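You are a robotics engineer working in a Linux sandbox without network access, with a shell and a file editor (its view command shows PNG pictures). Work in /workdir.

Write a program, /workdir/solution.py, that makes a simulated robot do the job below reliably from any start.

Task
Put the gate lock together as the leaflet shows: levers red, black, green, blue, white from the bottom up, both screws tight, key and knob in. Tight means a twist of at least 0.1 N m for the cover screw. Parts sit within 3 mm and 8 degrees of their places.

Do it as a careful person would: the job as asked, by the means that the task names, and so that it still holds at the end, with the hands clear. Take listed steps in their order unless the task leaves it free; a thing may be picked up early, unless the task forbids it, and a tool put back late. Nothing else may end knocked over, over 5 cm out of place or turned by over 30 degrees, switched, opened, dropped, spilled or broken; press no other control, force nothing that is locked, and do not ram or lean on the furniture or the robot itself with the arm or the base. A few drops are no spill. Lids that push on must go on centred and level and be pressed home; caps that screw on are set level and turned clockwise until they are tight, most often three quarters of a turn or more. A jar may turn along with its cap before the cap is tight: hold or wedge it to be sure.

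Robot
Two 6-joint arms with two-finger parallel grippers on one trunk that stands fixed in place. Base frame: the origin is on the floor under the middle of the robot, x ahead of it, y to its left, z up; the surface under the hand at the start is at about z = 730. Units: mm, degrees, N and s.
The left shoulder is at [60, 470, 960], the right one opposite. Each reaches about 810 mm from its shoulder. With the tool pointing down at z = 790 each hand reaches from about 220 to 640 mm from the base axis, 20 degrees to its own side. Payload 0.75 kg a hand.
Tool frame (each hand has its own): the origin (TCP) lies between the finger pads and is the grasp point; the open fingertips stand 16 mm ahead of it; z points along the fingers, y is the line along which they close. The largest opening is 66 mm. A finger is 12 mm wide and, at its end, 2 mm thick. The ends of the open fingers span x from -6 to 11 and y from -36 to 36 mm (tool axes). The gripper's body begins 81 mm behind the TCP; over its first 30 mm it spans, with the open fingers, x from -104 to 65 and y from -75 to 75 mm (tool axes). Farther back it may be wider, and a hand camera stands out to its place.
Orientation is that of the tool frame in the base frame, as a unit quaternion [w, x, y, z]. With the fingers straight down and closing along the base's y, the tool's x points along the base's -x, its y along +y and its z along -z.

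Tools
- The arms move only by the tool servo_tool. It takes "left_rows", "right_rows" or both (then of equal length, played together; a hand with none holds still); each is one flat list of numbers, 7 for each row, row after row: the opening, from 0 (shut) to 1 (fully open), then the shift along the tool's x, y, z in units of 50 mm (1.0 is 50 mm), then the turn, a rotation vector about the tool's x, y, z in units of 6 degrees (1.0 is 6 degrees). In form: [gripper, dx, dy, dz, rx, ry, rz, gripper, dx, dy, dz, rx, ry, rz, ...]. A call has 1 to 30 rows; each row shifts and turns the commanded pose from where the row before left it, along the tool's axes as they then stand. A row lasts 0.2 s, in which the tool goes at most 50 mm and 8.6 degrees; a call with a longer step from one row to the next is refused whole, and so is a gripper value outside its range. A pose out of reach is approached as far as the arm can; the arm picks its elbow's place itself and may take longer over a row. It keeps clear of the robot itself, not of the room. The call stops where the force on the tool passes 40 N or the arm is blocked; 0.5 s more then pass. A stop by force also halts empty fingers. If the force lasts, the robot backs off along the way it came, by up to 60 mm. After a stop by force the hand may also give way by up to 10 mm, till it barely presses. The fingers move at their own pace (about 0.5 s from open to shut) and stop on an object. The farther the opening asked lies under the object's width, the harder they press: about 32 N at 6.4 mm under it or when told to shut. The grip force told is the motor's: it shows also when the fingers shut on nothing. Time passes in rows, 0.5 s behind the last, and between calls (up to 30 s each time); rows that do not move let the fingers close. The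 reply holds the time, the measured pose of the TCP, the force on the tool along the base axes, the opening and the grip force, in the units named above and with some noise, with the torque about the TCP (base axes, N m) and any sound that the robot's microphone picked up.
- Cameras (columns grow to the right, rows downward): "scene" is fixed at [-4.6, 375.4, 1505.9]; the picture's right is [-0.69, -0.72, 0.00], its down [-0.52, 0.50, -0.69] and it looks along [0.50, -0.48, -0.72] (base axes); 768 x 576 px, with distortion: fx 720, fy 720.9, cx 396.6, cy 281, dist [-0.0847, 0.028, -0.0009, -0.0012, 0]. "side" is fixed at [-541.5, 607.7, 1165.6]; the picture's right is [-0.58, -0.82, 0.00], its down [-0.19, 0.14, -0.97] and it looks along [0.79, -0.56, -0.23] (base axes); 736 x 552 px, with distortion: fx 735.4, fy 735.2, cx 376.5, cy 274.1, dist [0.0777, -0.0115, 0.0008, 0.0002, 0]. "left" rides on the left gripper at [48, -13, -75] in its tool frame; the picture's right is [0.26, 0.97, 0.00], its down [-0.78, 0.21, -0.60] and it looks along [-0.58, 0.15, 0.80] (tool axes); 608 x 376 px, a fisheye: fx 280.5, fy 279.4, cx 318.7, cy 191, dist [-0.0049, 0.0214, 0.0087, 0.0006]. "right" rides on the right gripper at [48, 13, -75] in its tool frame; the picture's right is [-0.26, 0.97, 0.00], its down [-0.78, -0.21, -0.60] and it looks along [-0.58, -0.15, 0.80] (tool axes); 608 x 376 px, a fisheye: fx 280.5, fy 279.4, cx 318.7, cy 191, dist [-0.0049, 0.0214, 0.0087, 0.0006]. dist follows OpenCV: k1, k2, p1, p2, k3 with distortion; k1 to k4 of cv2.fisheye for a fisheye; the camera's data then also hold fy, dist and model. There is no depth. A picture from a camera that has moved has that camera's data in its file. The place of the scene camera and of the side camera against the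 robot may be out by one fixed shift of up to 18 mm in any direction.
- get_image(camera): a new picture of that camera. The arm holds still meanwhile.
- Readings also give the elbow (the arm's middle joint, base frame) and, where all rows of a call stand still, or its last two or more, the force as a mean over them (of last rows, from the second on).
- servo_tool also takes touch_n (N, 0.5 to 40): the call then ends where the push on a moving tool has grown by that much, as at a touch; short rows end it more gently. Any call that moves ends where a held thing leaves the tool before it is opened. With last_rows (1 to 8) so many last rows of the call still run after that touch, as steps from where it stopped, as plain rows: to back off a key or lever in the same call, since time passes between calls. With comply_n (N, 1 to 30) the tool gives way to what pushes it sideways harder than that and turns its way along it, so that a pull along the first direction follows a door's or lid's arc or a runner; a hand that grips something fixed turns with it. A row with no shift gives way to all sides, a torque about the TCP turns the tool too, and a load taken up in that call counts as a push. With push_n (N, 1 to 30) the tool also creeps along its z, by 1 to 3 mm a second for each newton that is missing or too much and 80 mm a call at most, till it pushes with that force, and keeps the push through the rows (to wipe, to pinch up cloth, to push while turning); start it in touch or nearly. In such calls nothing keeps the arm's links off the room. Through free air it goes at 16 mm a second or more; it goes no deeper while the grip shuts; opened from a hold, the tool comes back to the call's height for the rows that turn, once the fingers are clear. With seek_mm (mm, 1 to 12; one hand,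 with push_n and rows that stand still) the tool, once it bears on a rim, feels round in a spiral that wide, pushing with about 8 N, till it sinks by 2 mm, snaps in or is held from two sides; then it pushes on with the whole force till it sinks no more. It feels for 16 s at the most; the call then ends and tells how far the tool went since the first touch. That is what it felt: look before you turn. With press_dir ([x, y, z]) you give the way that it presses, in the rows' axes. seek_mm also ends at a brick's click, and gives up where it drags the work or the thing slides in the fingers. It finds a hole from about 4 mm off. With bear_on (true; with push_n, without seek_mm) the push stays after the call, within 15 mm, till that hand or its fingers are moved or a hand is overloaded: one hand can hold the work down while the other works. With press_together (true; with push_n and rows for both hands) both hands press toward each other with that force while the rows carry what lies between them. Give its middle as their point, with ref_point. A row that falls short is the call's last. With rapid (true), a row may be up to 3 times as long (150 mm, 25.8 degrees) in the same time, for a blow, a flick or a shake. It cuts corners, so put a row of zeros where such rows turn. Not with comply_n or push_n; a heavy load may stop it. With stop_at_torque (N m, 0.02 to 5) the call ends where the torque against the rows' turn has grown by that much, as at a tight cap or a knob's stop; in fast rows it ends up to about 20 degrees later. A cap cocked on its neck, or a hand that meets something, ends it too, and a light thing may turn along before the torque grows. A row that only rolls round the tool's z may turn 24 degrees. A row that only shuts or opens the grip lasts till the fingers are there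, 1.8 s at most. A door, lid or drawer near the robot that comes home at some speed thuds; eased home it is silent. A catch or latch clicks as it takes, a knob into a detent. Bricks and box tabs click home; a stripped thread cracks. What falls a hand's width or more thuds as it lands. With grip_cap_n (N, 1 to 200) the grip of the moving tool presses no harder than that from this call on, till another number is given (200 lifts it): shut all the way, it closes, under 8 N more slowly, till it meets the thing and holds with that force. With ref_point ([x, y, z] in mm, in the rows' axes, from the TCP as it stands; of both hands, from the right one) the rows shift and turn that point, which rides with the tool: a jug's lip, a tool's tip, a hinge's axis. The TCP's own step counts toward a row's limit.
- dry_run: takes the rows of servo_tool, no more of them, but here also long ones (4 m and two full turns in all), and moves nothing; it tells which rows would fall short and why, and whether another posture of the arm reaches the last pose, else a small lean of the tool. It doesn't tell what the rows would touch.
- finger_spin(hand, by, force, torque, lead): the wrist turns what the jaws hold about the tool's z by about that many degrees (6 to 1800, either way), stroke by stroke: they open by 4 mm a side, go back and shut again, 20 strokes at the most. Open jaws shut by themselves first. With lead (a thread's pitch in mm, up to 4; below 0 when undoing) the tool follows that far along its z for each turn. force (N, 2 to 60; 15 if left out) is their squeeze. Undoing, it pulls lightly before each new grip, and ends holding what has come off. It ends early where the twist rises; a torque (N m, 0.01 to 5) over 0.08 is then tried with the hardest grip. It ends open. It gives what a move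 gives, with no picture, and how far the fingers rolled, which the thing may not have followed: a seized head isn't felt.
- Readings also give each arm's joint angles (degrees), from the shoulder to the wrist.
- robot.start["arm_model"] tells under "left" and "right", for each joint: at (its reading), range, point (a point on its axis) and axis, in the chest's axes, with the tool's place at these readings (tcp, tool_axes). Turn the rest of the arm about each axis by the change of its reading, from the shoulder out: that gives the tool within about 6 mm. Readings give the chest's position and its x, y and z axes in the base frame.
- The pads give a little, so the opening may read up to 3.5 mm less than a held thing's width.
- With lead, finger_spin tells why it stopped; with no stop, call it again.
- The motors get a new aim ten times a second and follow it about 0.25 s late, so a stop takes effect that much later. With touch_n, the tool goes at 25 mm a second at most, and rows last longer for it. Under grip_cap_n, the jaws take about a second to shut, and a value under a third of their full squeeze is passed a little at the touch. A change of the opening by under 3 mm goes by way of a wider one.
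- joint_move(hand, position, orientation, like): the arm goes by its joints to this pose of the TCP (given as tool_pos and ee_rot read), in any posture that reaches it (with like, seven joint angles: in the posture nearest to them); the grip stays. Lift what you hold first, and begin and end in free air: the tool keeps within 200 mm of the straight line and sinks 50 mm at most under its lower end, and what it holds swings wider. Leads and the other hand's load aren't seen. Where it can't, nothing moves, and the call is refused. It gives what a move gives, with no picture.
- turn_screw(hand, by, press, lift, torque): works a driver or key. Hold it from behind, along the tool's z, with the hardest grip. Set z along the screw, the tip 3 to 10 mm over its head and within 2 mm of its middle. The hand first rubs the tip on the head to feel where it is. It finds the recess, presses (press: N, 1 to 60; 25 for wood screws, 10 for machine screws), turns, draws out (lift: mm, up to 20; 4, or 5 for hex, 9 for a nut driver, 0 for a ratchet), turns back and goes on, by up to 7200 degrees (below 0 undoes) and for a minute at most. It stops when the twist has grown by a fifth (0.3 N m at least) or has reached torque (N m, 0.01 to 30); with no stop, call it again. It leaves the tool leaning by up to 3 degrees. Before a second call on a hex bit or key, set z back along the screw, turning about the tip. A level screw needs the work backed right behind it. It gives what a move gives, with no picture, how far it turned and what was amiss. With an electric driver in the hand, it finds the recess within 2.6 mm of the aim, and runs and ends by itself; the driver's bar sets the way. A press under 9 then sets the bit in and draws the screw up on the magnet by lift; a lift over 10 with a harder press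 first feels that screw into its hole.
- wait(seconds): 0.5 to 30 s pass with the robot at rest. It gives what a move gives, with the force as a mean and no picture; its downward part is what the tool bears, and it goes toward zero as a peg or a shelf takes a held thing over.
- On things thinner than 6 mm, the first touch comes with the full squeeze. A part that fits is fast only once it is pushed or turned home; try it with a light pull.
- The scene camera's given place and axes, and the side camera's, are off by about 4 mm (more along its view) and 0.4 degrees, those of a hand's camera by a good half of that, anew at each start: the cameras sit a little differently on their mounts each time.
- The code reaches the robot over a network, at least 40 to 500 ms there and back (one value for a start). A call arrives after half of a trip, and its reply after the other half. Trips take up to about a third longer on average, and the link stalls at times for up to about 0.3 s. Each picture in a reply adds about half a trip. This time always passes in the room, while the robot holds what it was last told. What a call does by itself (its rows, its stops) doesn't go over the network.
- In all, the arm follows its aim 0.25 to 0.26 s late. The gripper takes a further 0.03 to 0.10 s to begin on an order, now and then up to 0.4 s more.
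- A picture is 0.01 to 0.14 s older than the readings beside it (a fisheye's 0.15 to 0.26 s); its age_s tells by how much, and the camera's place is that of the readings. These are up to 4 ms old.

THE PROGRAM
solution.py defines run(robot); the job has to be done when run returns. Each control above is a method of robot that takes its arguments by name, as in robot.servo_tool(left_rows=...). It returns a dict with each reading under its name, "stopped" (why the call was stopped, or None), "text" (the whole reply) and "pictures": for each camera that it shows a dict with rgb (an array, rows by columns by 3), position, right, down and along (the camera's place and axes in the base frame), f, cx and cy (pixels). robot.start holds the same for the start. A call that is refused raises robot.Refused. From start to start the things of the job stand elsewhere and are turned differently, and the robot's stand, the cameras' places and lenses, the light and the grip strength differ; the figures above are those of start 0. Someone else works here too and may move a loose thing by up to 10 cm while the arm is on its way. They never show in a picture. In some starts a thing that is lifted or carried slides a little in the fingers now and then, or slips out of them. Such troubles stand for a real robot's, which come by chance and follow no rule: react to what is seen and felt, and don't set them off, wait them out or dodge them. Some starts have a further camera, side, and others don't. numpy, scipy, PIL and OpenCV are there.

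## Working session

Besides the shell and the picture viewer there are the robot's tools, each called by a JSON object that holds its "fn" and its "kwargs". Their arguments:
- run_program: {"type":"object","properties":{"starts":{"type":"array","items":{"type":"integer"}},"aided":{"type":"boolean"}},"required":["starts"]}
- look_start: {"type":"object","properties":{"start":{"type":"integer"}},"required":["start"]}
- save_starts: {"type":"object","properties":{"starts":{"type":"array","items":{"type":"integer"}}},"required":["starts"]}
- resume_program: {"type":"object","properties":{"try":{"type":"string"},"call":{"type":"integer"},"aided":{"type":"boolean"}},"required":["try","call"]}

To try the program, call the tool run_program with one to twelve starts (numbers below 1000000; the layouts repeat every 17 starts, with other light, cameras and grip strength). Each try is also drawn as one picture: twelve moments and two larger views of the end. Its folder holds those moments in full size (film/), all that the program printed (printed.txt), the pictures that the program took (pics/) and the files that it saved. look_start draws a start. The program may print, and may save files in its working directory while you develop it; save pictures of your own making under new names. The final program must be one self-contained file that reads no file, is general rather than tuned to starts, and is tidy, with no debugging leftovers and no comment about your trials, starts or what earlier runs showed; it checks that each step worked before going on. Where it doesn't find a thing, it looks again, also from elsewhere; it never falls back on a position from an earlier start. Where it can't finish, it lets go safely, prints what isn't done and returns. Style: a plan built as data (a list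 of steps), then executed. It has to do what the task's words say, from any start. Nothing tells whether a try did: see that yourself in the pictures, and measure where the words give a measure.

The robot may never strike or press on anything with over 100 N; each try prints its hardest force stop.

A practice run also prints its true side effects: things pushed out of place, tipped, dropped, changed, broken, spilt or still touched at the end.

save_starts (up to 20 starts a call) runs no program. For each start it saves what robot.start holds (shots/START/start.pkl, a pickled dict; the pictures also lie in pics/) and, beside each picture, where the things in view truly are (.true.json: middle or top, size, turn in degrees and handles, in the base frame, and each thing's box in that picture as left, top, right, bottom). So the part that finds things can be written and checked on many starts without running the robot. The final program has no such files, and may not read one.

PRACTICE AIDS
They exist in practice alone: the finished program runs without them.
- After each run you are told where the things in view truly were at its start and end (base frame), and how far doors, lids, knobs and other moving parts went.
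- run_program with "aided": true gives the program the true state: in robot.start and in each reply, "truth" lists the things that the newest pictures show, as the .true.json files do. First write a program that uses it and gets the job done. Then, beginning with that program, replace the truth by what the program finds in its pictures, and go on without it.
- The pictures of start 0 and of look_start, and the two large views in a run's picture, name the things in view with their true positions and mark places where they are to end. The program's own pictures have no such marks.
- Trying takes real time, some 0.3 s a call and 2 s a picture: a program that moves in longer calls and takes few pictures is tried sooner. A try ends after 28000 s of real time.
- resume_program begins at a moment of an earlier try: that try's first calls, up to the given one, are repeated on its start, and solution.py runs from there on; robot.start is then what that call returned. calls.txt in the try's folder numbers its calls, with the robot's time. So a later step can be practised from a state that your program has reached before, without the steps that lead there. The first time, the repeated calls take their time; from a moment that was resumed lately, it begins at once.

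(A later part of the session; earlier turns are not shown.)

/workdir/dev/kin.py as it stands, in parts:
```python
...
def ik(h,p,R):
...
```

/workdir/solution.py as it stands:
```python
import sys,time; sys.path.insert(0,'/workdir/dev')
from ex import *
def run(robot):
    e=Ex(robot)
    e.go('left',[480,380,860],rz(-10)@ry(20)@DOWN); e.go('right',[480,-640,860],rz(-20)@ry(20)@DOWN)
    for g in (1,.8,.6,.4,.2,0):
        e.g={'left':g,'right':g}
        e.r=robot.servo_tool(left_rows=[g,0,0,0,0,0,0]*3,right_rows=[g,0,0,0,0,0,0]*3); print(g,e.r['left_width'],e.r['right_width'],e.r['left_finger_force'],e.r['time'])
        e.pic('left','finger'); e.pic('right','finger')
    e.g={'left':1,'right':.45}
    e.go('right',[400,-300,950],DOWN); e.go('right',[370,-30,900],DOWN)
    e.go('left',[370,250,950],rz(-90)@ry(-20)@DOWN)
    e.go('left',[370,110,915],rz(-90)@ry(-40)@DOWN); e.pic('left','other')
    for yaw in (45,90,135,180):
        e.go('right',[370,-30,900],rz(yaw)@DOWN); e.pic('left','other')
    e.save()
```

View /workdir/m1.png

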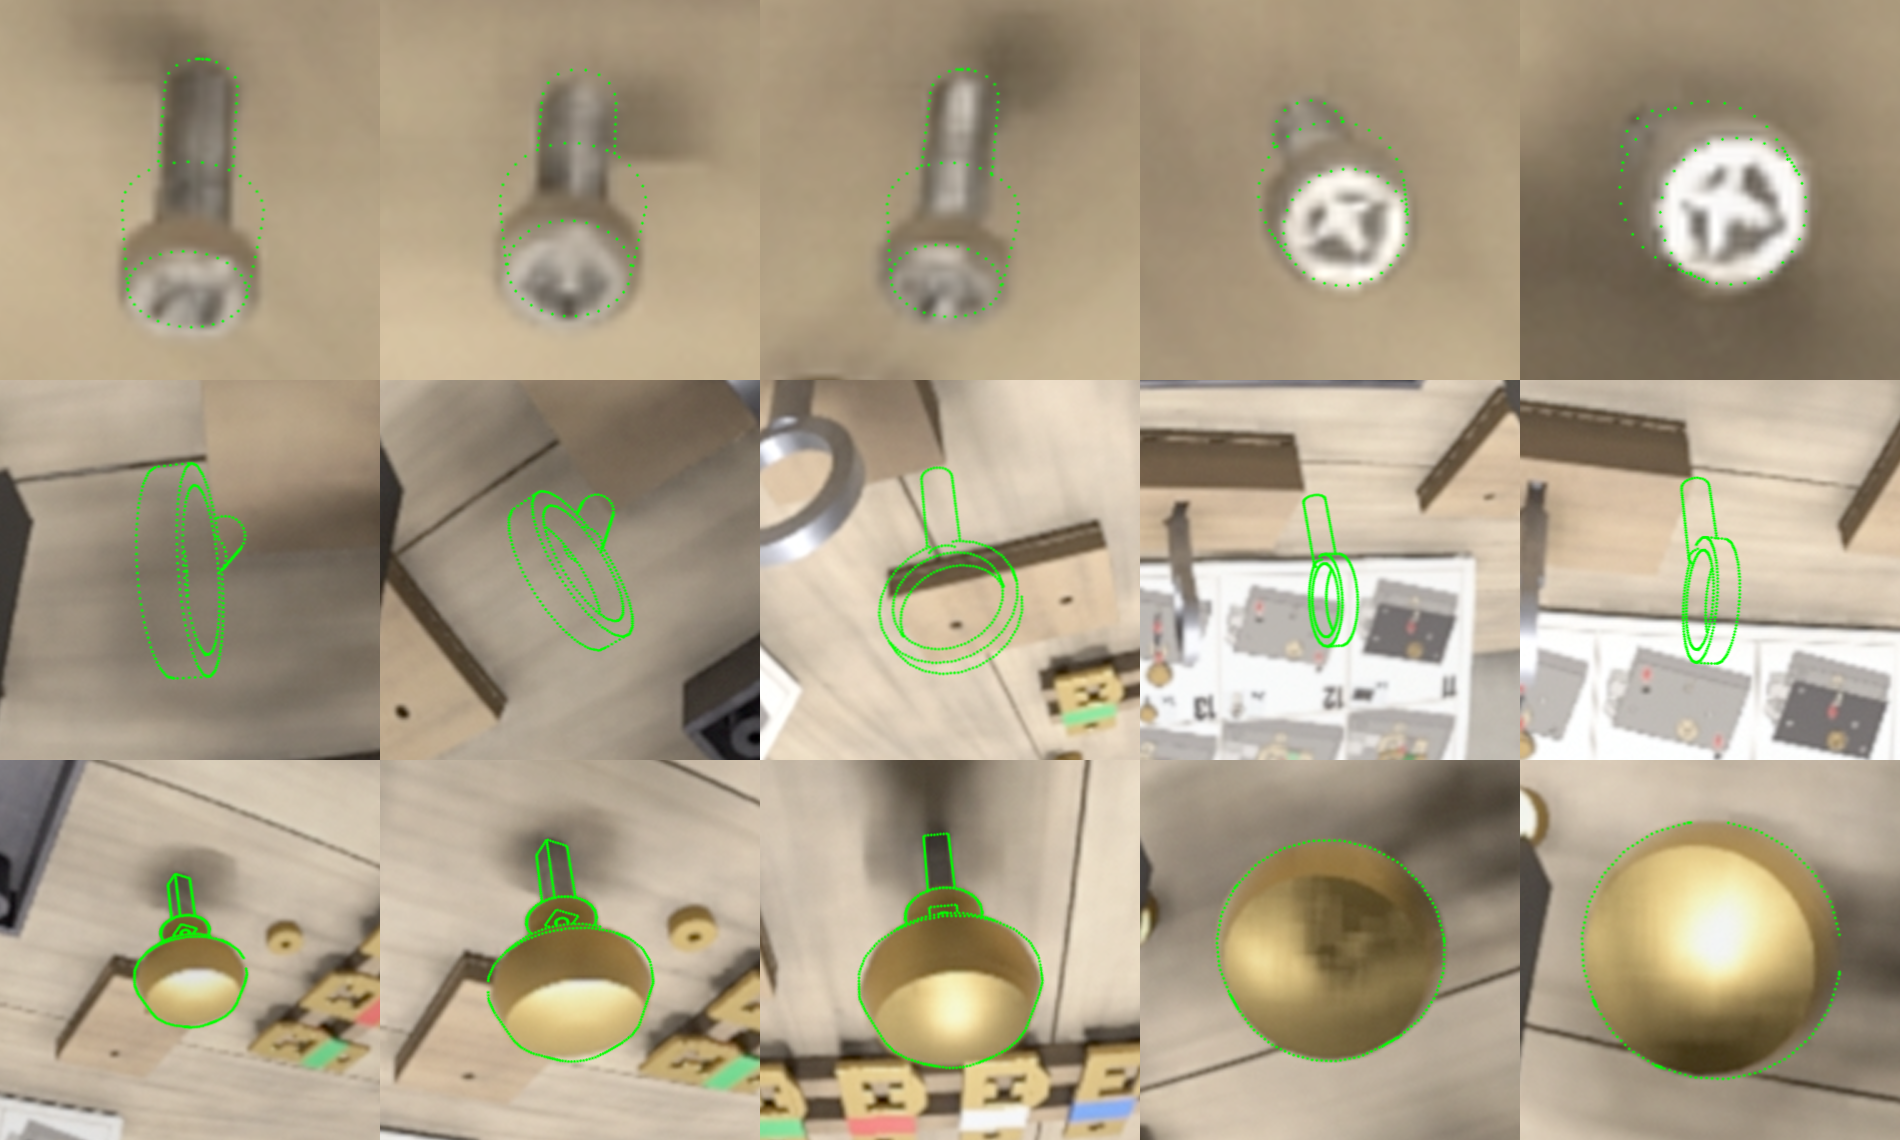

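```bash
mkdir -p /workdir/src; cd /workdir/src; cat > 10_geometry.py <<'E'
"""Put the gate lock together with two arms, guided by the hand cameras.

Every thing is a small solid model that is found by its colours and then fitted to the edges in a
picture. The same fits calibrate the arms. Poses are 4x4 matrices, in mm and degrees.
"""
import itertools
import math
from dataclasses import dataclass, field

import cv2
import numpy as np
from scipy.spatial.transform import Rotation

TABLE = 730.0


# ---------------------------------------------------------------- geometry

def frame(rotation=None, position=(0, 0, 0)):
    pose = np.eye(4)
    pose[:3, 3] = position
    if rotation is not None:
        pose[:3, :3] = rotation
    return pose


def shift(x=0, y=0, z=0):
    return frame(None, (x, y, z))


def turn(axis, degrees):
    i, j = {"x": (1, 2), "y": (2, 0), "z": (0, 1)}[axis]
    c, s = math.cos(math.radians(degrees)), math.sin(math.radians(degrees))
    pose = np.eye(4)
    pose[i, i], pose[i, j], pose[j, i], pose[j, j] = c, -s, s, c
    return pose


def inv(pose):
    return frame(pose[:3, :3].T, -pose[:3, :3].T @ pose[:3, 3])


def apply(pose, points):
    return np.asarray(points, float) @ pose[:3, :3].T + pose[:3, 3]


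def twist(x):
    """The pose for a shift and a rotation vector."""
    return frame(cv2.Rodrigues(np.radians(x[3:]))[0], x[:3])


def untwist(pose):
    return np.r_[pose[:3, 3], np.degrees(Rotation.from_matrix(pose[:3, :3]).as_rotvec())]


def adjoint(pose):
    """Carries small twists from the pose's own axes into those that it is given in."""
    rotation = pose[:3, :3]
    matrix = np.zeros((6, 6))
    matrix[:3, :3] = matrix[3:, 3:] = rotation
    matrix[:3, 3:] = np.radians(np.cross(pose[:3, 3], rotation.T).T)
    return matrix


def unit(vectors):
    return vectors / (np.linalg.norm(vectors, axis=-1, keepdims=True) + 1e-12)


def angle(a, b):
    return math.degrees(math.acos(np.clip(a @ b, -1, 1)))


def heading(pose):
    return math.degrees(math.atan2(pose[1, 0], pose[0, 0]))


def rescale(value, low, high):
    """0 at low, 1 at high, clipped."""
    return np.clip((value - low) / (high - low), 0, 1)


UP = np.array([0.0, 0.0, 1.0])
DOWN = turn("y", 180)


# ---------------------------------------------------------------- kinematics

SHOULDERS = {"left": (60, 470, 960), "right": (60, -470, 960)}
UPPER_ARM, FOREARM, HAND, ELBOW_OFFSET = 305.9, 300.0, 199.8, 11.3
JOINT_LOW = np.array([-170, -100, 12, -115, 12, -168])
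JOINT_HIGH = np.array([170, 67, 140, 115, 121, 168])
JOINT_AXES = (2, 1, 1, 2, 1, 2)


def joint_frames(hand, q):
    """The frames of the six joints, then that of the tool."""
    links = (turn("z", q[0]), turn("y", q[1] + ELBOW_OFFSET),
             shift(z=UPPER_ARM) @ turn("y", q[2] - ELBOW_OFFSET), turn("z", q[3]),
             shift(z=FOREARM) @ turn("y", q[4]), turn("z", q[5]), shift(z=HAND))
    return list(itertools.accumulate(links, np.matmul, initial=shift(*SHOULDERS[hand])))[1:]


def forward(hand, q):
    return joint_frames(hand, q)[-1]


def wrist_reach(hand, pose):
    """The wrist's place as seen from the shoulder."""
    return pose[:3, 3] - HAND * pose[:3, 2] - SHOULDERS[hand]


def inverse(hand, pose):
    """Joint angles, elbow up; the arm is stretched toward a pose that lies too far."""
    wrist = wrist_reach(hand, pose)
    d = np.clip(np.linalg.norm(wrist), 50, UPPER_ARM + FOREARM - 0.01)
    base = math.degrees(math.atan2(wrist[1], wrist[0]))
    lean = angle(unit(wrist), UP)
    upper = lean - math.degrees(math.acos((UPPER_ARM**2 + d * d - FOREARM**2) / (2 * UPPER_ARM * d)))
    lower = lean + math.degrees(math.acos((FOREARM**2 + d * d - UPPER_ARM**2) / (2 * FOREARM * d)))
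    m = (turn("z", base) @ turn("y", lower))[:3, :3].T @ pose[:3, :3]
    return np.array([base, upper - ELBOW_OFFSET, lower - upper + ELBOW_OFFSET,
                     math.degrees(math.atan2(m[1, 2], m[0, 2])), angle(m[:, 2], UP),
                     math.degrees(math.atan2(m[2, 1], -m[2, 0]))])


def joint_margin(hand, pose):
    """How many degrees the nearest joint limit is off; below zero where the pose is out of reach."""
    q = inverse(hand, pose)
    return min(np.min(q - JOINT_LOW), np.min(JOINT_HIGH - q), q[2] - 28)
E
cat > 20_shapes.py <<'E'


# ---------------------------------------------------------------- solid models

def circle(x, y, radius, sides):
    a = np.arange(sides) * 2 * np.pi / sides
    radius *= 1 + (np.pi / sides) ** 2 / 3
    return np.c_[x + radius * np.cos(a), y + radius * np.sin(a)]


def prism(outline, z0, z1):
    return np.array([np.c_[outline, np.full(len(outline), z)] for z in (z0, z1)], float)


def box(x0, x1, y0, y1, z0, z1):
    return prism([(x0, y0), (x1, y0), (x1, y1), (x0, y1)], z0, z1)


def lathe(profile, x=0, y=0, sides=16):
    return np.array([np.c_[circle(x, y, r, sides), np.full(sides, z)] for r, z in profile])


def rod(x, y, radius, z0, z1, sides=16):
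    return lathe([(radius, z0), (radius, z1)], x, y, sides)


def area_normal(ring):
    return np.cross(ring - ring[0], np.roll(ring, -1, 0) - ring[0]).sum(0)


class Shape:
    """Pieces, each a stack of rings and a kind: a material, "hole", "pit" or a flat "mark"."""

    def __init__(self, pieces, step=2.0):
        self.pieces = pieces
        lines, faces = [], []
        for rings, kind in pieces:
            if area_normal(rings[0]) @ (rings[-1] - rings[0]).mean(0) < 0:
                rings = rings[:, ::-1]
            lines += self._lines(rings, kind)
            faces += self._faces(rings, kind)
        self.triangles, self.normals, self.signs, self.kinds = map(np.array, zip(*faces))
        start, end, first, second, marked = map(np.array, zip(*lines))
        lengths = np.linalg.norm(end - start, axis=1)
        counts = np.maximum(1, np.round(lengths / step)).astype(int)
        line = np.repeat(np.arange(len(counts)), counts)
        along = np.concatenate([(np.arange(n) + 0.5) / n for n in counts])
        self.points = start[line] + (end - start)[line] * along[:, None]
        self.tangents = unit(end - start)[line]
        self.lengths = (lengths / counts)[line]
        self.sides = first[line], second[line]
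        self.sharp = (((first * second).sum(1) < 0.8) | marked)[line]
        solids = [rings for rings, kind in pieces if kind not in ("hole", "pit", "mark")]
        self.corners = np.concatenate([rings.reshape(-1, 3) for rings in solids])
        self.middle = (self.corners.min(0) + self.corners.max(0)) / 2
        self.radius = np.linalg.norm(self.corners - self.middle, axis=1).max()
        self.blocks = np.array([self._block(rings) for rings in solids])

    @staticmethod
    def _normals(rings, kind):
        """Outward normals of the bottom cap, the side faces and the top cap."""
        following = np.roll(rings, -1, 1)
        sides = unit(np.cross(following[1:] - rings[:-1], rings[1:] - following[:-1]))
        top, bottom = unit(area_normal(rings[-1])), -unit(area_normal(rings[0]))
        return top if kind == "pit" else bottom, -sides if kind in ("hole", "pit") else sides, top

    def _lines(self, rings, kind):
        bottom, sides, top = self._normals(rings, kind)
        levels, n = rings.shape[:2]
        if kind == "mark":
            return [(rings[-1, j - 1], rings[-1, j], top, top, True) for j in range(n)]
        normals = np.concatenate([np.tile(bottom, (1, n, 1)), sides, np.tile(top, (1, n, 1))])
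        return ([(rings[i, j], rings[i, (j + 1) % n], normals[i, j], normals[i + 1, j], False)
                 for i in range(levels) for j in range(n)]
                + [(rings[i, j], rings[i + 1, j], sides[i, j - 1], sides[i, j], False)
                   for i in range(levels - 1) for j in range(n)])

    def _faces(self, rings, kind):
        """Triangles with a sign: the caps of holes and pits cancel the faces that they lie in."""
        if kind == "mark":
            return []
        bottom, sides, top = self._normals(rings, kind)
        levels, n = rings.shape[:2]
        faces = []
        for i, j in itertools.product(range(levels - 1), range(n)):
            a, b, c, d = rings[i, j], rings[i, (j + 1) % n], rings[i + 1, (j + 1) % n], rings[i + 1, j]
            faces += [((a, b, c), sides[i, j], 1, kind), ((a, c, d), sides[i, j], 1, kind)]
        for ring, normal, cut in ((rings[0], bottom, kind == "hole"), (rings[-1], top, kind in ("hole", "pit"))):
            areas = np.cross(ring[1:-1] - ring[0], ring[2:] - ring[0]) @ top
            faces += [((ring[0], ring[j], ring[j + 1]), normal, np.sign(area) * (-1 if cut else 1), kind)
                      for j, area in enumerate(areas, 1) if abs(area) > 1e-6]
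        return faces

    @staticmethod
    def _block(rings):
        """A box around a piece (middle, half size, radius of its upright edges) for clearances."""
        low, high = rings.min((0, 1)), rings.max((0, 1))
        half = (high - low) / 2
        return np.r_[(low + high) / 2, half, half[0] if abs(half[0] - half[1]) < 0.01 < rings.shape[1] - 8 else 0]

    def hits(self, eye, points):
        """Which faces, of those that are turned to the eye, lie between it and each point."""
        facing = np.flatnonzero(((eye - self.triangles[:, 0]) * self.normals).sum(1) > 0)
        corners = self.triangles[facing] - eye
        planes = np.cross(corners, np.roll(corners, -1, 1))
        volume = (planes[:, 0] * corners[:, 2]).sum(1)
        planes = (planes * np.sign(volume)[:, None, None]).astype(np.float32)
        rays = (points - eye - 0.7 * unit(points - eye) + (3e-4, 6e-4, 1e-4)).astype(np.float32)
        a, b, c = (rays @ planes[:, k].T for k in range(3))
        return facing, (a > 0) & (b > 0) & (c > 0) & (a + b + c > np.abs(volume).astype(np.float32))

    def hides(self, eye, points):
        facing, crossed = self.hits(eye, points)
        return crossed @ self.signs[facing].astype(np.float32) > 0.5

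    def seen_edges(self, eye):
        view = unit(eye - self.points)
        a, b = ((view * normals).sum(1) for normals in self.sides)
        index = np.flatnonzero(np.where(self.sharp, (a > 0.03) | (b > 0.03), a * b < 0))
        return index[~self.hides(eye, self.points[index] + 0.15 * (self.sides[0] + self.sides[1])[index])]

    def distance(self, points):
        """Rough distance of each point from the solid, below zero inside."""
        rounding = self.blocks[:, 6]
        d = np.abs(points[:, None] - self.blocks[:, :3]) - self.blocks[:, 3:6]
        dx, dy, dz = d[..., 0] + rounding, d[..., 1] + rounding, d[..., 2]
        flat = np.hypot(np.maximum(dx, 0), np.maximum(dy, 0)) + np.minimum(np.maximum(dx, dy), 0) - rounding
        return (np.hypot(np.maximum(flat, 0), np.maximum(dz, 0)) + np.minimum(np.maximum(flat, dz), 0)).min(1)
E
cat > 25_models.py <<'E'


# The origin of each model lies in its bottom face. The case's x points to the end with the gaps.

CASE = Shape([
    (box(-85, 85, -60, -56, 0, 29), "dark"), (box(-85, 85, 56, 60, 0, 29), "dark"),
    (box(-85, -81, -56, 56, 0, 29), "dark"), (box(-81, 85, -56, 56, 0, 4), "dark"),
    (box(81, 85, -56, -16, 4, 29), "dark"), (box(81, 85, 12, 35, 4, 29), "dark"),
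    (box(81, 85, 54.6, 56, 4, 29), "dark"),
    (rod(-68, 43, 7.6, 4, 29), "dark"), (rod(-68, 43, 2.6, 12, 29, 12), "pit"),
    (rod(66, -43, 7.6, 4, 29), "dark"), (rod(66, -43, 2.6, 12, 29, 12), "pit"),
    (lathe([(3.9, 4), (3.9, 35), (2.7, 37)], -40, -2), "dark"), (rod(2, -36, 1.9, 4, 27, 12), "dark"),
    (lathe([(3, 4), (3, 34.5), (1.8, 36.5)], 66, 23, 12), "dark"), (rod(-18, 32, 12, 0.6, 4, 24), "pit"),
    (box(-48, -44.7, 24.4, 55.5, 4, 14), "dark"), (box(10.5, 30, 41.7, 44.8, 4, 14), "dark")], 2.5)

BOLT = Shape([
    (box(22, 78, -12.7, 12.7, 0, 24.5), "steel"), (box(-78, 22, -11.8, 11.8, 0, 3.5), "steel"),
    (box(-75, -47.4, -5, 5, 0, 3.5), "hole"), (box(-20.8, -15.2, -2.8, 2.8, 3.5, 23.5), "steel")])

LATCH = Shape([
    (prism([(30, 0), (72, 0), (72, 4), (57.6, 23.5), (30, 23.5)], -8.75, 8.75)[..., [0, 2, 1]], "steel"),
    (box(-72, 30, 2, 9.4, 0, 11), "steel"), (box(-72, -64.5, -21.4, 2, 0, 17), "steel")])

RING = Shape([(rod(0, 0, 9.2, 0, 9, 20), "brass"), (rod(0, 0, 2.75, 0, 9, 12), "hole")], 1.0)

FOLLOWER = Shape([
    (rod(0, 0, 10.2, 0, 24.5, 24), "brass"), (box(-4.3, 4.3, -4.3, 4.3, 0, 24.5), "hole"),
    (box(-16.2, -8.4, -10.5, 10.5, 6.2, 16.3), "brass")], 1.2)

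KEYHOLE = np.r_[np.roll(circle(2, -36.3, 6.1, 12), 2, 0)[:-1], [(-1.1, -54.5), (5.1, -54.5)]]
COVER = Shape([
    (box(-85, 85, -60, 60, 0, 2.6), "dark"), (lathe([(16, 2.6), (16, 9.3), (13.1, 12.7)], -18, 32, 24), "brass"),
    (rod(-18, 32, 6.05, 0, 12.7), "hole"), (prism(KEYHOLE, 0, 2.6), "hole"),
    (rod(-68, 43, 3.4, 0, 2.6, 12), "hole"), (rod(66, -43, 3.4, 0, 2.6, 12), "hole"),
    (rod(-40, -2, 4.55, 0, 2.6, 12), "hole"), (rod(66, 23, 3.7, 0, 2.6, 12), "hole")])

SCREW = Shape([(rod(0, 0, 2.8, 0, 20, 12), "steel"), (lathe([(5.5, 20), (5.5, 22.5), (4.6, 24)]), "steel")], 0.8)

KEY = Shape([
    (rod(0, 68, 17.8, -3, 3, 24)[..., [2, 0, 1]], "steel"), (rod(0, 68, 14, -3, 3, 24)[..., [2, 0, 1]], "hole"),
    (rod(0, 0, 4.5, 0, 51), "steel")], 1.5)

KNOB = Shape([
    (box(-4, 4, -4, 4, 0, 32), "steel"), (rod(0, 0, 10.5, 32, 48), "brass"),
    (lathe([(12, 47), (19, 50), (23, 55), (23, 58), (18, 69), (10, 75)], sides=24), "brass")], 1.5)

LEVER_THICKNESS = 3.6


def lever(colour, belly, gate):
    """The origin lies in the pivot hole; the belly and the gate in the window differ by colour."""
    low, high = gate - 3.6, gate + 3.6
    body = [(-11, -15), (22.3, -15), (34.1, -15 - belly), (50.1, -15 - belly), (61.5, -15), (66, -15), (66, 15),
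            (-11, 15)]
    window = [(30.1, -11.6), (38, -11.6), (38, low), (48.1, low), (48.1, -11.6), (56, -11.6), (56, 5.7),
              (48.1, 5.7), (48.1, high), (38, high), (38, 5.7), (30.1, 5.7)]
    top = LEVER_THICKNESS
    return Shape([(prism(body, 0, top), "brass"), (rod(0, 0, 4.6, 0, top), "hole"), (prism(window, 0, top), "hole"),
                  (box(8.1, 25.9, -15, 15, top, top + 0.05), "mark")], 1.5)


def finger_pieces(side, grow=0.0):
    """One finger, its tip on the tool's middle plane: a wedge, a knuckle and a base."""
    g = grow
    wedge = np.array([[(22.8 + g, 7.3 - g, -57), (23.3 + g, 32.8 + g, -57), (-21.6 - g, 32.8 + g, -57),
                       (-27.6 - g, 7.3 - g, -57)],
                      [(8.8 + g, -g, 16 + g), (8.8 + g, 1.5 + g, 16 + g), (-1.2 - g, 1.5 + g, 16 + g),
                       (-1.2 - g, -g, 16 + g)]])
    knuckle = rod(18.8, -49.9, 8.8 + g, 7.3 - g, 25.7 + g, 20)[..., [0, 2, 1]]
    window = np.array([[(2.5, 1.75 + y, -1.6), (11, 6.1 + y, -45), (-13.3, 6.1 + y, -45)] for y in (0.01, -0.01)])
    pieces = [(wedge, "dark"), (knuckle, "dark"), (box(-22, 23, 7, 34, -90, -57), "dark"), (window, "mark")]
    return [(rings * (1, side, 1), kind) for rings, kind in pieces]
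E
cat > ../build.py <<'E'
import sys,glob
src=''.join(open(f).read() for f in sorted(glob.glob('/workdir/src/*.py')))
open('/workdir/dev/lock.py','w').write(src)
extra=open(sys.argv[1]).read() if len(sys.argv)>1 else ''
if extra: open('/workdir/solution.py','w').write(src+'\n\n'+extra)
elif '--final' in sys.argv: pass
E
cd ..; python3 build.py; cd dev; python3 -c "
import time; t=time.time()
from lock import *
print(time.time()-t, len(CASE.points), len(CASE.triangles), KEYHOLE.round(1))
import kin
for h in SHOULDERS:
  q=np.array([20,10,80,15,70,30.]); T=forward(h,q); print(inverse(h,T), kin.ik(h,T[:3,3],T[:3,:3]))
print(KNOB.blocks)
"
```

```text
0.7383604049682617 2964 612 [[  5.1 -41.7]
 [  7.4 -39.4]
 [  8.2 -36.3]
 [  7.4 -33.2]
 [  5.1 -30.9]
 [  2.  -30.1]
 [ -1.1 -30.9]
 [ -3.4 -33.2]
 [ -4.2 -36.3]
 [ -3.4 -39.4]
 [ -1.1 -41.7]
 [ -1.1 -54.5]
 [  5.1 -54.5]]
[20. 10. 80. 15. 70. 30.] (array([-20.,  10.,   0.,  80., -15.,  70., -30.]), np.float64(500.2458803838473))
[20. 10. 80. 15. 70. 30.] (array([20., 10.,  0., 80., 15., 70., 30.]), np.float64(500.2458803838473))
[[ 0.          0.         16.          4.          4.         16.
   0.        ]
 [ 0.          0.         40.         10.634936   10.634936    8.
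  10.634936  ]
 [ 0.          0.         61.         23.13136626 23.13136626 14.
  23.13136626]]
```

```bash
cd /workdir/src; sed -i 's/JOINT_LOW = np.array(\[-170, -100, 12,/JOINT_LOW = np.array([-170, -100, 28,/; s/return min(np.min(q - JOINT_LOW), np.min(JOINT_HIGH - q), q\[2\] - 28)/return min(np.min(q - JOINT_LOW), np.min(JOINT_HIGH - q))/' 10_geometry.py
cat >> 25_models.py <<'E'


FINGERS = {side: Shape(finger_pieces(side), 1.5) for side in (-1, 1)}
FINGER_SHADOWS = {side: Shape(finger_pieces(side, 1.0)[:3], 50) for side in (-1, 1)}


def finger_pair(width):
    """The edges of both fingers that stand out well in the hand's own picture."""
    shape = Shape([(rings + (0, side * width / 2, 0), kind) for side in (-1, 1) for rings, kind in finger_pieces(side)],
                  1.5)
    x, z = shape.points[:, 0], shape.points[:, 2]
    shape.lengths = shape.lengths * ((z > -36) | ((z > -50) & (x < -15)) | ((z > -57) & (x > 24)))
    return shape
E
cat > 30_vision.py <<'E'


# ---------------------------------------------------------------- pictures and edge fitting

def sample(image, pixels):
    pixels = pixels.astype(np.float32)
    return cv2.remap(image, pixels[..., 0], pixels[..., 1], cv2.INTER_LINEAR, borderMode=cv2.BORDER_REPLICATE)


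class Picture:
    """A fisheye picture from a hand, with the arm's state when it was taken."""

    def __init__(self, arm, data):
        self.arm, self.q, self.width = arm, arm.q.copy(), arm.width
        self.rgb = data["rgb"]
        self.focal, self.centre = np.array([data["f"], data["fy"]]), np.array([data["cx"], data["cy"]])
        self.distortion = data["dist"]
        self.image = cv2.GaussianBlur(np.sqrt(self.rgb.astype(np.float32) + 6) * 16, (0, 0), 0.6)
        self.responses = None
        self.update()

    def update(self):
        """Take over the arm's newest calibration."""
        self.tool = self.arm.true_pose(self.q)
        self.pose = self.tool @ self.arm.mount
        self.eye = self.pose[:3, 3]

    def project(self, points):
        local = (points - self.eye) @ self.pose[:3, :3]
        radius = np.hypot(local[..., 0], local[..., 1]) + 1e-9
        theta = np.arctan2(radius, local[..., 2])
        t, (k1, k2, k3, k4) = theta * theta, self.distortion
        scale = theta * (1 + t * (k1 + t * (k2 + t * (k3 + t * k4)))) / radius
        return local[..., :2] * scale[..., None] * self.focal + self.centre

    def rays(self, pixels):
        flat = (pixels - self.centre) / self.focal
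        radius = np.linalg.norm(flat, axis=-1) + 1e-9
        grid = np.linspace(0, 1.4, 60)
        theta = np.interp(radius, grid * np.polyval([*self.distortion[::-1], 1], grid * grid), grid)
        local = np.concatenate([flat * (np.sin(theta) / radius)[..., None], np.cos(theta)[..., None]], -1)
        return local @ self.pose[:3, :3].T

    def inside(self, pixels):
        height, width = self.rgb.shape[:2]
        u, v = pixels[..., 0], pixels[..., 1]
        return (u > 3) & (u < width - 4) & (v > 3) & (v < height - 4) & (np.hypot(u - width / 2, v - height / 2) < 295)

    def fingers(self):
        return [(FINGER_SHADOWS[side], self.tool @ shift(y=side * self.width / 2)) for side in (-1, 1)]

    def hidden(self, points, solids):
        """Which points lie behind one of the (shape, pose) pairs."""
        covered = np.zeros(len(points), bool)
        for shape, pose in solids:
            eye, local = apply(inv(pose), self.eye), apply(inv(pose), points)
            rays, middle = unit(local - eye), shape.middle - eye
            near = ~covered & (np.linalg.norm(np.cross(rays, middle), axis=1) < shape.radius)
            if near.any():
                covered[near] = shape.hides(eye, local[near])
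        return covered

    def outline(self, shape, pose, solids):
        """The visible edge points of a shape: in space, in the picture, their normals and their weights."""
        index = shape.seen_edges(apply(inv(pose), self.eye))
        index = index[(shape.lengths[index] > 0) & self.inside(self.project(apply(pose, shape.points[index])))]
        index = index[~self.hidden(apply(pose, shape.points[index]), solids)]
        points = apply(pose, shape.points[index])
        pixels = self.project(points)
        along = (self.project(points + 0.1 * shape.tangents[index] @ pose[:3, :3].T) - pixels) * 10
        weights = np.minimum(np.linalg.norm(along, axis=1) * shape.lengths[index], 4)
        return points, pixels, unit(along)[:, ::-1] * (1, -1), weights

    def gradients(self, points, pivot):
        """How the points move in the picture with a twist about the pivot: n x 2 x 6."""
        pixels = self.project(points)
        moves = np.stack([(self.project(points + 0.01 * axis) - pixels) * 100 for axis in pivot[:3, :3].T], -1)
        return np.concatenate([moves, np.radians(np.cross(apply(inv(pivot), points)[:, None], moves))], -1)

    def nearest_edges(self, pixels, normals, reach):
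        """For each point, how far along its normal the likeliest edge lies, and how clear it is."""
        steps = np.arange(-reach - 1.5, reach + 1.51, 0.5)
        lines = pixels[:, None] + normals[:, None] * steps[:, None]
        along = normals[:, None, ::-1] * (1, -1)
        profile = sum(sample(self.image, lines + k * along) for k in (-1, 0, 1)) / 3
        slope = np.linalg.norm(profile[:, 2:] - profile[:, :-2], axis=2) / math.sqrt(3)
        before, here, after, steps = slope[:, :-2], slope[:, 1:-1], slope[:, 2:], steps[2:-2]
        peak = (here >= after) & (here > before) & (here > 1.25)
        best = (peak * (here / (here + 5)) ** 2 * np.exp(-0.5 * (steps / (0.6 * reach)) ** 2)).argmax(1)
        at = np.arange(len(pixels)), best
        a, b, c = before[at], here[at], after[at]
        return steps[best] + 0.5 * np.clip(0.5 * (a - c) / (a - 2 * b + c - 1e-6), -1, 1), peak[at] * b * b / (b * b + 6)

    def edge_response(self, level):
        """Edge strength in twelve directions, spread widely (level 0) to not at all (level 2)."""
        if self.responses is None:
            gx, gy = (cv2.Sobel(self.image, cv2.CV_32F, *d, scale=1 / 8) for d in ((1, 0), (0, 1)))
            mean = np.full((1, 3), 1 / 3)
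            cos, sin = cv2.transform(gx * gx - gy * gy, mean), cv2.transform(2 * gx * gy, mean)
            size = cv2.magnitude(cos, sin) + 1e-6
            maps = [np.maximum(cos * math.cos(a) + sin * math.sin(a), 0) ** 2 / (size * (size + 9))
                    for a in np.arange(12) * np.pi / 6]
            self.responses = [np.stack([cv2.GaussianBlur(cv2.dilate(m, np.ones((r + 1, r + 1))), (0, 0), 0.5 + r / 2)
                                        for m in maps]) for r in (4, 2, 0)]
        return self.responses[level]


@dataclass
class Fit:
    pose: np.ndarray
    score: float = 0.0              # share of the model's visible edges that the pictures bear out
    support: float = 0.0            # their length in pixels
    information: np.ndarray = None  # about the pivot


@dataclass
class Guess:
    """A shape at a pose that may be off by sigma (mm, degrees) in the pivot's axes."""
    shape: Shape
    pose: np.ndarray
    pivot: np.ndarray
    sigma: tuple
    solids: list = field(default_factory=list)
    behind_fingers: bool = True

    def moved(self, x):
        return self.pivot @ twist(x) @ inv(self.pivot) @ self.pose

    def outline(self, picture, x):
        solids = self.solids + (picture.fingers() if self.behind_fingers else [])
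        return picture.outline(self.shape, self.moved(x), solids)

    def refine(self, pictures, x=np.zeros(6), reaches=(4, 3, 2, 2)):
        """Pull the model's edges onto the nearest ones in the pictures."""
        prior = np.diag(1 / np.array(self.sigma, float) ** 2)
        for reach in reaches:
            rows = []
            for picture in pictures:
                points, pixels, normals, lengths = self.outline(picture, x)
                if len(points) >= 8:
                    pivot = frame(self.pivot[:3, :3], apply(self.pivot, x[:3]))
                    slopes = np.einsum("nk,nkj->nj", normals, picture.gradients(points, pivot))
                    rows.append((slopes, lengths, *picture.nearest_edges(pixels, normals, reach)))
            if not rows:
                return Fit(self.pose)
            slopes, lengths, offsets, clarity = map(np.concatenate, zip(*rows))
            step = np.zeros(6)
            for width in (0.7, 0.45, 0.3):
                misfit = (offsets - slopes @ step) / (width * reach)
                weights = clarity * lengths * (2 / reach / (1 + misfit**2)) ** 2
                information = slopes.T @ (slopes * weights[:, None])
                step = np.linalg.solve(information + prior, slopes.T @ (weights * offsets) - prior @ x)
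            x = np.r_[x[:3] + step[:3], untwist(twist(step) @ twist(x))[3:]]
        support = clarity * lengths @ np.exp(-0.5 * ((offsets - slopes @ step) / 0.6) ** 2)
        return Fit(self.moved(x), support / lengths.sum(), support, information)

    def search(self, pictures, tries=2000, keep=3):
        """Try many poses around the guess against the edge maps, and refine the best few."""
        random, sigma = np.random.default_rng(0), np.array(self.sigma, float)
        views, metric = [], np.zeros((6, 6))
        for picture in pictures:
            points, pixels, normals, lengths = self.outline(picture, np.zeros(6))
            if len(points) >= 8:
                some = random.permutation(len(points))[:max(60, 160 // len(pictures))]
                moves, normals = picture.gradients(points[some], self.pivot), normals[some]
                direction = np.round(np.arctan2(normals[:, 1], normals[:, 0]) * 12 / np.pi).astype(int) % 12
                views.append((picture, pixels[some] + 0.5, moves, direction, lengths[some] * len(points) / len(some)))
                slopes = np.einsum("nk,nkj->nj", normals, moves)
                metric += slopes.T @ slopes / len(some)
        if not views:
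            return Fit(self.pose)
        metric /= len(views)

        def rate(xs, level):
            total = 0
            for picture, pixels, moves, direction, lengths in views:
                response = picture.edge_response(level)
                u, v = (np.clip(pixels[:, k] + xs @ moves[:, k].T, 0, response.shape[2 - k] - 1).astype(int)
                        for k in (0, 1))
                total = total + response[direction, v, u] @ lengths
            return total / sum(view[4].sum() for view in views) - 0.004 * ((xs / sigma) ** 2).sum(1)

        xs = random.normal(size=(tries, 6)) * sigma
        xs[0] = 0
        xs = xs[np.argsort(-rate(xs, 0))[:40]]
        for level, spread in ((0, 3), (0, 2), (1, 1.5), (1, 1), (2, 0.6)):
            scatter = np.linalg.cholesky(np.linalg.inv(metric * 3 / spread**2 + np.diag(2 / sigma**2)))
            near = xs[:, None] + random.normal(size=(len(xs), 40, 6)) @ scatter.T
            near[:, 0] = xs
            rates = rate(near.reshape(-1, 6), level).reshape(len(xs), -1)
            xs = near[np.arange(len(xs)), rates.argmax(1)][np.argsort(-rates.max(1))]
        distinct = []
        for x in xs:
            if all((x - other) @ metric @ (x - other) > 2 for other in distinct):
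                distinct.append(x)
        return max((self.refine(pictures, x) for x in distinct[:keep]), key=lambda fit: fit.score)
E
cat > 50_arm.py <<'E'


# ---------------------------------------------------------------- the arms

OPENING = 66.0
FRICTION = np.array([0.1, 0.8, 0.45, 0.2, 0.25, 0.1])   # how far each joint trails its aim
SAG = np.array([0.0, 1.0, 0.8, 0.3, 0.3, 0.0])          # how far it hangs below it, for a unit of load
# Unknown errors of an arm: joint zeros, give under load, the camera's seat and the shoulder's place.
ERROR_SIGMA = np.r_[1.5, 1.5, 1.5, 3, 3, 3, 0.01, 0.6, 0.6, 1, 1, 0.01, 0.4, 0.4, 0.4, 0.2, 0.2, 0.2, 2, 2, 2]


def joint_twists(hand, q):
    """The twist that a degree of each joint gives (6 x 6, base axes), and the weight that each bears."""
    frames = joint_frames(hand, q)
    axes = np.array([f[:3, k] for f, k in zip(frames, JOINT_AXES)])
    places = np.array([f[:3, 3] for f in frames[:6]])
    masses = ((1, 0.35, places[2]), (3, 0.35, places[4]), (5, 0.8, apply(frames[6], (0, 0, -120))))
    levers = sum(mass * (np.arange(6) <= last)[:, None] * (place - places) for last, mass, place in masses)
    load = (np.cross(levers, -UP) * axes).sum(1) / 600
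    return np.r_[np.radians(np.cross(places, axes)).T, axes.T], load


class Arm:
    """One arm. Joint angles are as the readings tell them; poses are true ones, after calibration."""

    def __init__(self, robot, hand):
        self.robot, self.hand = robot, hand
        self.errors = np.zeros(len(ERROR_SIGMA))
        self.read(robot.start)
        self.given_mount = inv(forward(hand, self.q)) @ self.camera_pose(robot.start["pictures"][hand])
        self.mount = self.given_mount
        self.opening = OPENING
        self.direction = np.zeros(6)
        self.lag = np.c_[FRICTION, -SAG, np.zeros(6)]
        self.lag_covariance = np.array([np.diag([f / 3, 0.3, 0.2]) ** 2 for f in FRICTION])
        self.aim = self.aim_for(self.q, self.direction)
        self.held = None

    @staticmethod
    def camera_pose(data):
        axes = Rotation.from_matrix(np.array([data["right"], data["down"], data["along"]]).T)
        return frame(axes.as_matrix(), data["position"])

    def read(self, reply):
        w, x, y, z = reply[self.hand + "_ee_rot"]
        pose = frame(Rotation.from_quat([x, y, z, w]).as_matrix(), reply[self.hand + "_tool_pos"])
        self.q = inverse(self.hand, pose)
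        self.width = reply[self.hand + "_width"]
        self.force = np.array(reply[self.hand + "_force"])
        self.reply = reply

    def look(self):
        data = self.robot.get_image(camera=self.hand)["pictures"][self.hand]
        self.q = inverse(self.hand, self.camera_pose(data) @ inv(self.given_mount))
        return Picture(self, data)

    def true_pose(self, q):
        e = self.errors
        bent = q + e[:6] + e[6:12] * joint_twists(self.hand, q)[1]
        return shift(*e[18:]) @ forward(self.hand, bent) @ twist(e[12:18])

    def error_twists(self, q):
        """The twist of the tool that each of the errors gives, in base axes."""
        twists, load = joint_twists(self.hand, q)
        return np.c_[twists, twists * load, adjoint(self.true_pose(q)), np.eye(6)[:, :3]]

    @property
    def pose(self):
        return self.true_pose(self.q)

    def joints(self, pose):
        e = self.errors
        bent = inverse(self.hand, shift(*-e[18:]) @ pose @ inv(twist(e[12:18])))
        q = bent - e[:6]
        for _ in range(2):
            q = bent - e[:6] - e[6:12] * joint_twists(self.hand, q)[1]
        return q

    def lag_terms(self, q, direction):
        return np.c_[direction, joint_twists(self.hand, q)[1], np.ones(6)]

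    def aim_for(self, q, direction):
        """The aim that brings the soft joints to q, coming from the given directions."""
        return q + (self.lag * self.lag_terms(q, direction)).sum(1)

    def learn_lag(self, travelled, moving):
        """A Kalman filter for each joint on its friction, sag and offset."""
        terms = self.lag_terms(self.q, self.direction)
        self.lag_covariance += np.diag([0.02, 0, 0.15]) ** 2 * min(1.0, 0.1 + travelled / 20)
        for k in np.flatnonzero(moving):
            spread = self.lag_covariance[k] @ terms[k]
            gain = spread / (terms[k] @ spread + 0.04**2)
            self.lag[k] += gain * np.clip(self.aim[k] - self.q[k] - self.lag[k] @ terms[k], -1, 1)
            self.lag_covariance[k] -= np.outer(gain, spread)

    def send(self, aims, rest=0, **options):
        """Play joint aims as rows of the tool. Returns why the robot stopped, or None."""
        rows = []
        for aim in aims:
            step = untwist(inv(forward(self.hand, self.aim)) @ forward(self.hand, aim))
            rows.append([self.opening / OPENING, *step[:3] / 50, *step[3:] / 6])
            self.aim = aim
        rows += [[self.opening / OPENING] + [0] * 6] * rest
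        for k in range(0, len(rows), 30):
            flat = [float(value) for row in rows[k:k + 30] for value in row]
            self.read(self.robot.servo_tool(**{self.hand + "_rows": flat}, **options))
            if self.reply["stopped"]:
                self.aim = self.aim_for(self.q, self.direction)
                break
        return self.reply["stopped"]

    def follow(self, path, pace=45, free=True, rest=0, **options):
        """Go through joint angles at pace mm a row, taking up each joint's friction where it turns back."""
        start, q, aims = self.q, self.q, []
        run = np.zeros(6)
        for goal in path:
            change = goal - q
            direction = np.where(np.abs(change) > 0.05, np.sign(change), self.direction)
            run = np.where(direction == self.direction, run, 0) + change
            self.direction = direction
            aims += self.rows_between(aims[-1] if aims else self.aim, q, goal, pace)
            q = goal
        stopped = self.send(aims, rest, **options)
        if free and not stopped:
            self.learn_lag(np.abs(self.q - start).max(), (run + self.q - q) * self.direction > 0.08)
        return stopped

    def rows_between(self, aim, start, goal, pace):
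        poses = [forward(self.hand, q) for q in (start, goal)]
        count = max(1, math.ceil(np.linalg.norm(poses[1][:3, 3] - poses[0][:3, 3]) / pace - 0.01))
        first, last = self.aim_for(start, self.direction), self.aim_for(goal, self.direction)
        while True:
            aims = list(np.linspace(first, last, count + 1)[1:])
            poses = [forward(self.hand, q) for q in [aim] + aims]
            steps = np.array([untwist(inv(a) @ b) for a, b in zip(poses, poses[1:])])
            over = np.maximum(np.linalg.norm(steps[:, :3], axis=1) / 49, np.linalg.norm(steps[:, 3:], axis=1) / 8.5)
            if over.max() <= 1:
                return aims
            if count > 8 * over[1:].sum() + 8:
                middle = (aim + first) / 2
                return [middle] + self.rows_between(middle, start, goal, pace)
            count += 1

    def line(self, *poses, **options):
        """Move along straight lines through the poses."""
        path, here = [], self.pose
        for pose in poses:
            step = untwist(inv(here) @ pose)
            count = max(1, math.ceil(np.linalg.norm(step[:3]) / 40))
            path += [self.joints(here @ twist(step * k / count)) for k in range(1, count + 1)]
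            here = pose
        return self.follow(path, **options)

    def grip(self, opening):
        self.opening = float(np.clip(opening, 0, OPENING))
        return self.send([], rest=1)
E
cat > ../dev/x1.py <<'E'
import pickle
def run(robot):
    np.set_printoptions(precision=2,suppress=True,linewidth=200)
    A={h:Arm(robot,h) for h in SHOULDERS}
    rng=np.random.default_rng(1); log=[]
    def rep(a,goal,tag):
        e=a.pose[:3,3]-goal[:3,3]; r=untwist(inv(goal)@a.pose)[3:]
        print(tag,e,r,'dq',a.q-a.joints(goal),'dir',a.direction,round(a.reply['time'],1),a.reply['stopped'] or '')
        log.append((tag,a.hand,a.q.copy(),a.aim.copy(),a.direction.copy(),a.joints(goal),a.force))
    for h,spots in (('right',[(450,-120,-90),(400,-400,0),(450,-30,90)]),('left',[(420,100,-90),(350,0,0)])):
        a=A[h]
        for x,y,yaw in spots:
            G=shift(x,y,850)@turn('z',yaw)@DOWN
            a.follow([a.joints(shift(z=70)@G),a.joints(G)],rest=1); rep(a,G,'arrive')
            for k in range(3):
                G=shift(*rng.normal(size=2)*2,-6)@G
                a.line(G,pace=10); rep(a,G,' step')
                a.line(G,pace=10); rep(a,G,'  again')
            for dz in (4,4,20):
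                G=shift(z=dz)@G; a.line(G,pace=10); rep(a,G,' up')
            a.line(shift(z=70)@G)
        print(a.lag)
        a.follow([a.joints(shift(400,SHOULDERS[h][1],950)@DOWN)])
    pickle.dump(log,open('log.pkl','wb'))
E
cd ..; python3 build.py dev/x1.py; cd dev; python3 -c "
from lock import *
for h,x,y,yaw in (('right',450,-120,-90),('right',400,-400,0),('right',450,-30,90),('left',420,100,-90),('left',350,0,0)):
  G=shift(x,y,850)@turn('z',yaw)@DOWN; print(inverse(h,G).round(),joint_margin(h,shift(z=70)@G),joint_twists(h,inverse(h,G))[1].round(2))
"
```

```text
[ 42.  41.  69.  -0.  71. 132.] 30.28274518241905 [ 0.    1.14  0.54 -0.   -0.    0.  ]
[ 12.  11. 119.  -0.  50.  12.] 26.89822537371319 [ 0.    0.73  0.44 -0.    0.    0.  ]
[ 48.  59.  33.   0.  88. -42.] -16.04160224981109 [ 0.    1.3   0.57  0.    0.   -0.  ]
[-46.  39.  72.  -0.  69.  44.] 32.10501923986058 [ 0.    1.13  0.54  0.    0.   -0.  ]
[-58.  47.  56.   0.  76. -58.] 20.10260861704839 [ 0.    1.21  0.56 -0.    0.    0.  ]
```

```bash
cd /workdir; sed -i 's/(450,-30,90)/(420,-60,90)/' dev/x1.py; python3 build.py dev/x1.py
```

```text
(no output)
```

{"fn": "run_program", "kwargs": {"starts": [2], "aided": true}}

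```text
start 2: the program ran to its end; ended at 81 s after 57 calls; force stops 0; side effects: none; picture: runs/010_start2/film.png
truly, at the start (base frame, mm): lock case middle [452.0, -247.0, 748.0], turned -85.0 degrees; dead bolt middle [414.0, -476.0, 742.0], turned -87.0 degrees; brass ward ring middle [482.0, -25.0, 734.0], turned 95.0 degrees; red-marked lock lever middle [499.0, 45.0, 746.0], turned -92.0 degrees; black-marked lock lever middle [345.0, 51.0, 746.0], turned -92.0 degrees; green-marked lock lever middle [552.0, 43.0, 746.0], turned -92.0 degrees; blue-marked lock lever middle [396.0, 49.0, 746.0], turned -92.0 degrees; white-marked lock lever middle [446.0, 47.0, 746.0], turned -92.0 degrees; bevelled latch middle [331.0, -428.0, 742.0], turned -70.0 degrees; brass follower middle [580.0, 161.0, 743.0], turned 154.0 degrees; lock cover plate middle [541.0, -464.0, 751.0], turned 89.0 degrees; gate key middle [575.0, -180.0, 779.0], turned -90.0 degrees; brass door knob middle [469.0, -94.0, 767.0], turned 91.0 degrees; cover screw middle [300.0, 173.0, 742.0], turned -153.0 degrees; cover screw middle [652.0, -315.0, 742.0], turned -19.0 degrees; cross screwdriver middle [319.0, -235.0, 745.0], turned -99.0 degrees
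truly, at the end (base frame, mm): lock case middle [452.0, -247.0, 748.0], turned -85.0 degrees; dead bolt middle [414.0, -476.0, 742.0], turned -87.0 degrees; brass ward ring middle [482.0, -25.0, 734.0], turned 95.0 degrees; red-marked lock lever middle [499.0, 45.0, 746.0], turned -92.0 degrees; black-marked lock lever middle [345.0, 51.0, 746.0], turned -92.0 degrees; green-marked lock lever middle [552.0, 43.0, 746.0], turned -92.0 degrees; blue-marked lock lever middle [396.0, 49.0, 746.0], turned -92.0 degrees; white-marked lock lever middle [446.0, 47.0, 746.0], turned -92.0 degrees; bevelled latch middle [331.0, -428.0, 742.0], turned -70.0 degrees; brass follower middle [580.0, 161.0, 743.0], turned 154.0 degrees; lock cover plate middle [541.0, -464.0, 751.0], turned 89.0 degrees; gate key middle [575.0, -180.0, 779.0], turned -90.0 degrees; brass door knob middle [469.0, -94.0, 767.0], turned 91.0 degrees; cover screw middle [300.0, 173.0, 742.0], turned -153.0 degrees; cover screw middle [652.0, -315.0, 742.0], turned -19.0 degrees; cover rest middle [563.0, -483.0, 737.0], turned -90.0 degrees
.63 -0.   -0.38 -0.03] dir [ 1.  1.  1. -1. -1.  1.] 51.5 
 step [-0.34  2.21 -2.2 ] [0.57 0.41 0.  ] dq [ 0.19  0.29 -0.08 -0.13  0.48  0.24] dir [-1.  1.  1. -1. -1. -1.] 52.6 
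  again [-0.74  0.41 -2.1 ] [-0.16  0.49  0.  ] dq [-0.2   0.17  0.12  0.49 -0.05 -0.38] dir [-1. -1.  1.  1. -1. -1.] 53.7 
 step [-0.25 -0.13 -1.3 ] [0.16 0.16 0.08] dq [-0.03  0.25 -0.19 -0.    0.17  0.05] dir [ 1.  1.  1. -1. -1.  1.] 54.8 
  again [ 0.55 -0.73 -1.3 ] [-0.    0.    0.16] dq [-0.01  0.29 -0.26  0.   -0.02  0.15] dir [ 1. -1.  1. -1. -1. -1.] 55.8 
 step [ 3.26 -2.85  4.  ] [-0.73 -0.73  0.  ] dq [ 0.03 -0.19 -0.47  0.01 -0.37  0.03] dir [ 1.  1.  1. -1. -1.  1.] 56.9 
  again [ 1.66  0.35 -0.5 ] [0.08 0.08 0.16] dq [ 0.16  0.3  -0.46 -0.    0.27  0.32] dir [ 1.  1.  1. -1.  1.  1.] 58.0 
 up [ 2.16 -0.55  2.4 ] [-0.4  -0.4   0.08] dq [ 0.13 -0.21 -0.1   0.01 -0.26  0.21] dir [-1. -1.  1. -1.  1. -1.] 59.1 
 up [ 1.46 -0.15  1.4 ] [-0.   -0.    0.16] dq [ 0.1   0.11 -0.5   0.    0.38  0.27] dir [-1. -1. -1. -1.  1. -1.] 60.1 
 up [ 0.66  0.65 -1.8 ] [0.   0.   0.16] dq [ 0.1   0.13  0.13  0.   -0.26  0.27] dir [-1. -1. -1. -1.  1. -1.] 61.4 
arrive [ 1.6 -3.9  6.1] [ 0.46 -0.11  0.11] dq [-0.02  0.31 -1.79 -0.15  1.02  0.13] dir [-1.  1.  1. -1. -1. -1.] 66.4 
 step [ 2.92 -2.22  3.3 ] [ 0.69 -0.34 -0.34] dq [ 0.16 -0.02 -0.61 -0.06 -0.14 -0.17] dir [-1.  1.  1.  1. -1. -1.] 67.7 
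  again [ 0.92 -0.42 -0.4 ] [ 0.23 -0.11 -0.23] dq [ 0.07  0.01  0.06 -0.02 -0.32 -0.16] dir [-1.  1.  1.  1.  1.  1.] 68.8 
 step [-0.63  1.02 -0.5 ] [-0.34  0.34 -0.  ] dq [ 0.04  0.15 -0.18 -0.12  0.51  0.07] dir [-1.  1.  1.  1. -1.  1.] 69.9 
  again [-0.63 -0.38 -1.1 ] [ 0.    0.   -0.11] dq [-0.08  0.08  0.07 -0.   -0.15 -0.19] dir [-1. -1.  1.  1. -1. -1.] 71.0 
 step [-1.66  0.99 -0.7 ] [-0.  0.  0.] dq [-0.09 -0.37  0.85 -0.   -0.48 -0.09] dir [ 1.  1.  1.  1. -1.  1.] 72.0 
  again [-0.66 -0.71  4.1 ] [ 0.11 -0.11  0.  ] dq [-0.11 -0.36 -0.13  0.04  0.33 -0.12] dir [ 1.  1. -1.  1.  1.  1.] 73.1 
 up [-0.36 -0.81  1.5 ] [0.11 0.   0.11] dq [-0.05 -0.06 -0.18 -0.06  0.14  0.08] dir [ 1.  1. -1.  1.  1.  1.] 74.2 
 up [-0.06 -0.71  0.4 ] [ 0.23 -0.11  0.11] dq [-0.04 -0.1   0.12 -0.02 -0.27  0.08] dir [ 1. -1. -1.  1.  1. -1.] 75.3 
 up [-0.66  0.19 -2.  ] [-0.    0.    0.11] dq [-0.05 -0.02  0.42 -0.   -0.41  0.07] dir [ 1. -1. -1.  1.  1. -1.] 76.5 
[[ 0.06  0.   -0.08]
 [ 0.75 -1.02 -0.15]
 [ 0.21 -1.08 -0.59]
 [ 0.02 -0.3   0.03]
 [ 0.11 -0.28  0.6 ]
 [ 0.   -0.   -0.04]]
```

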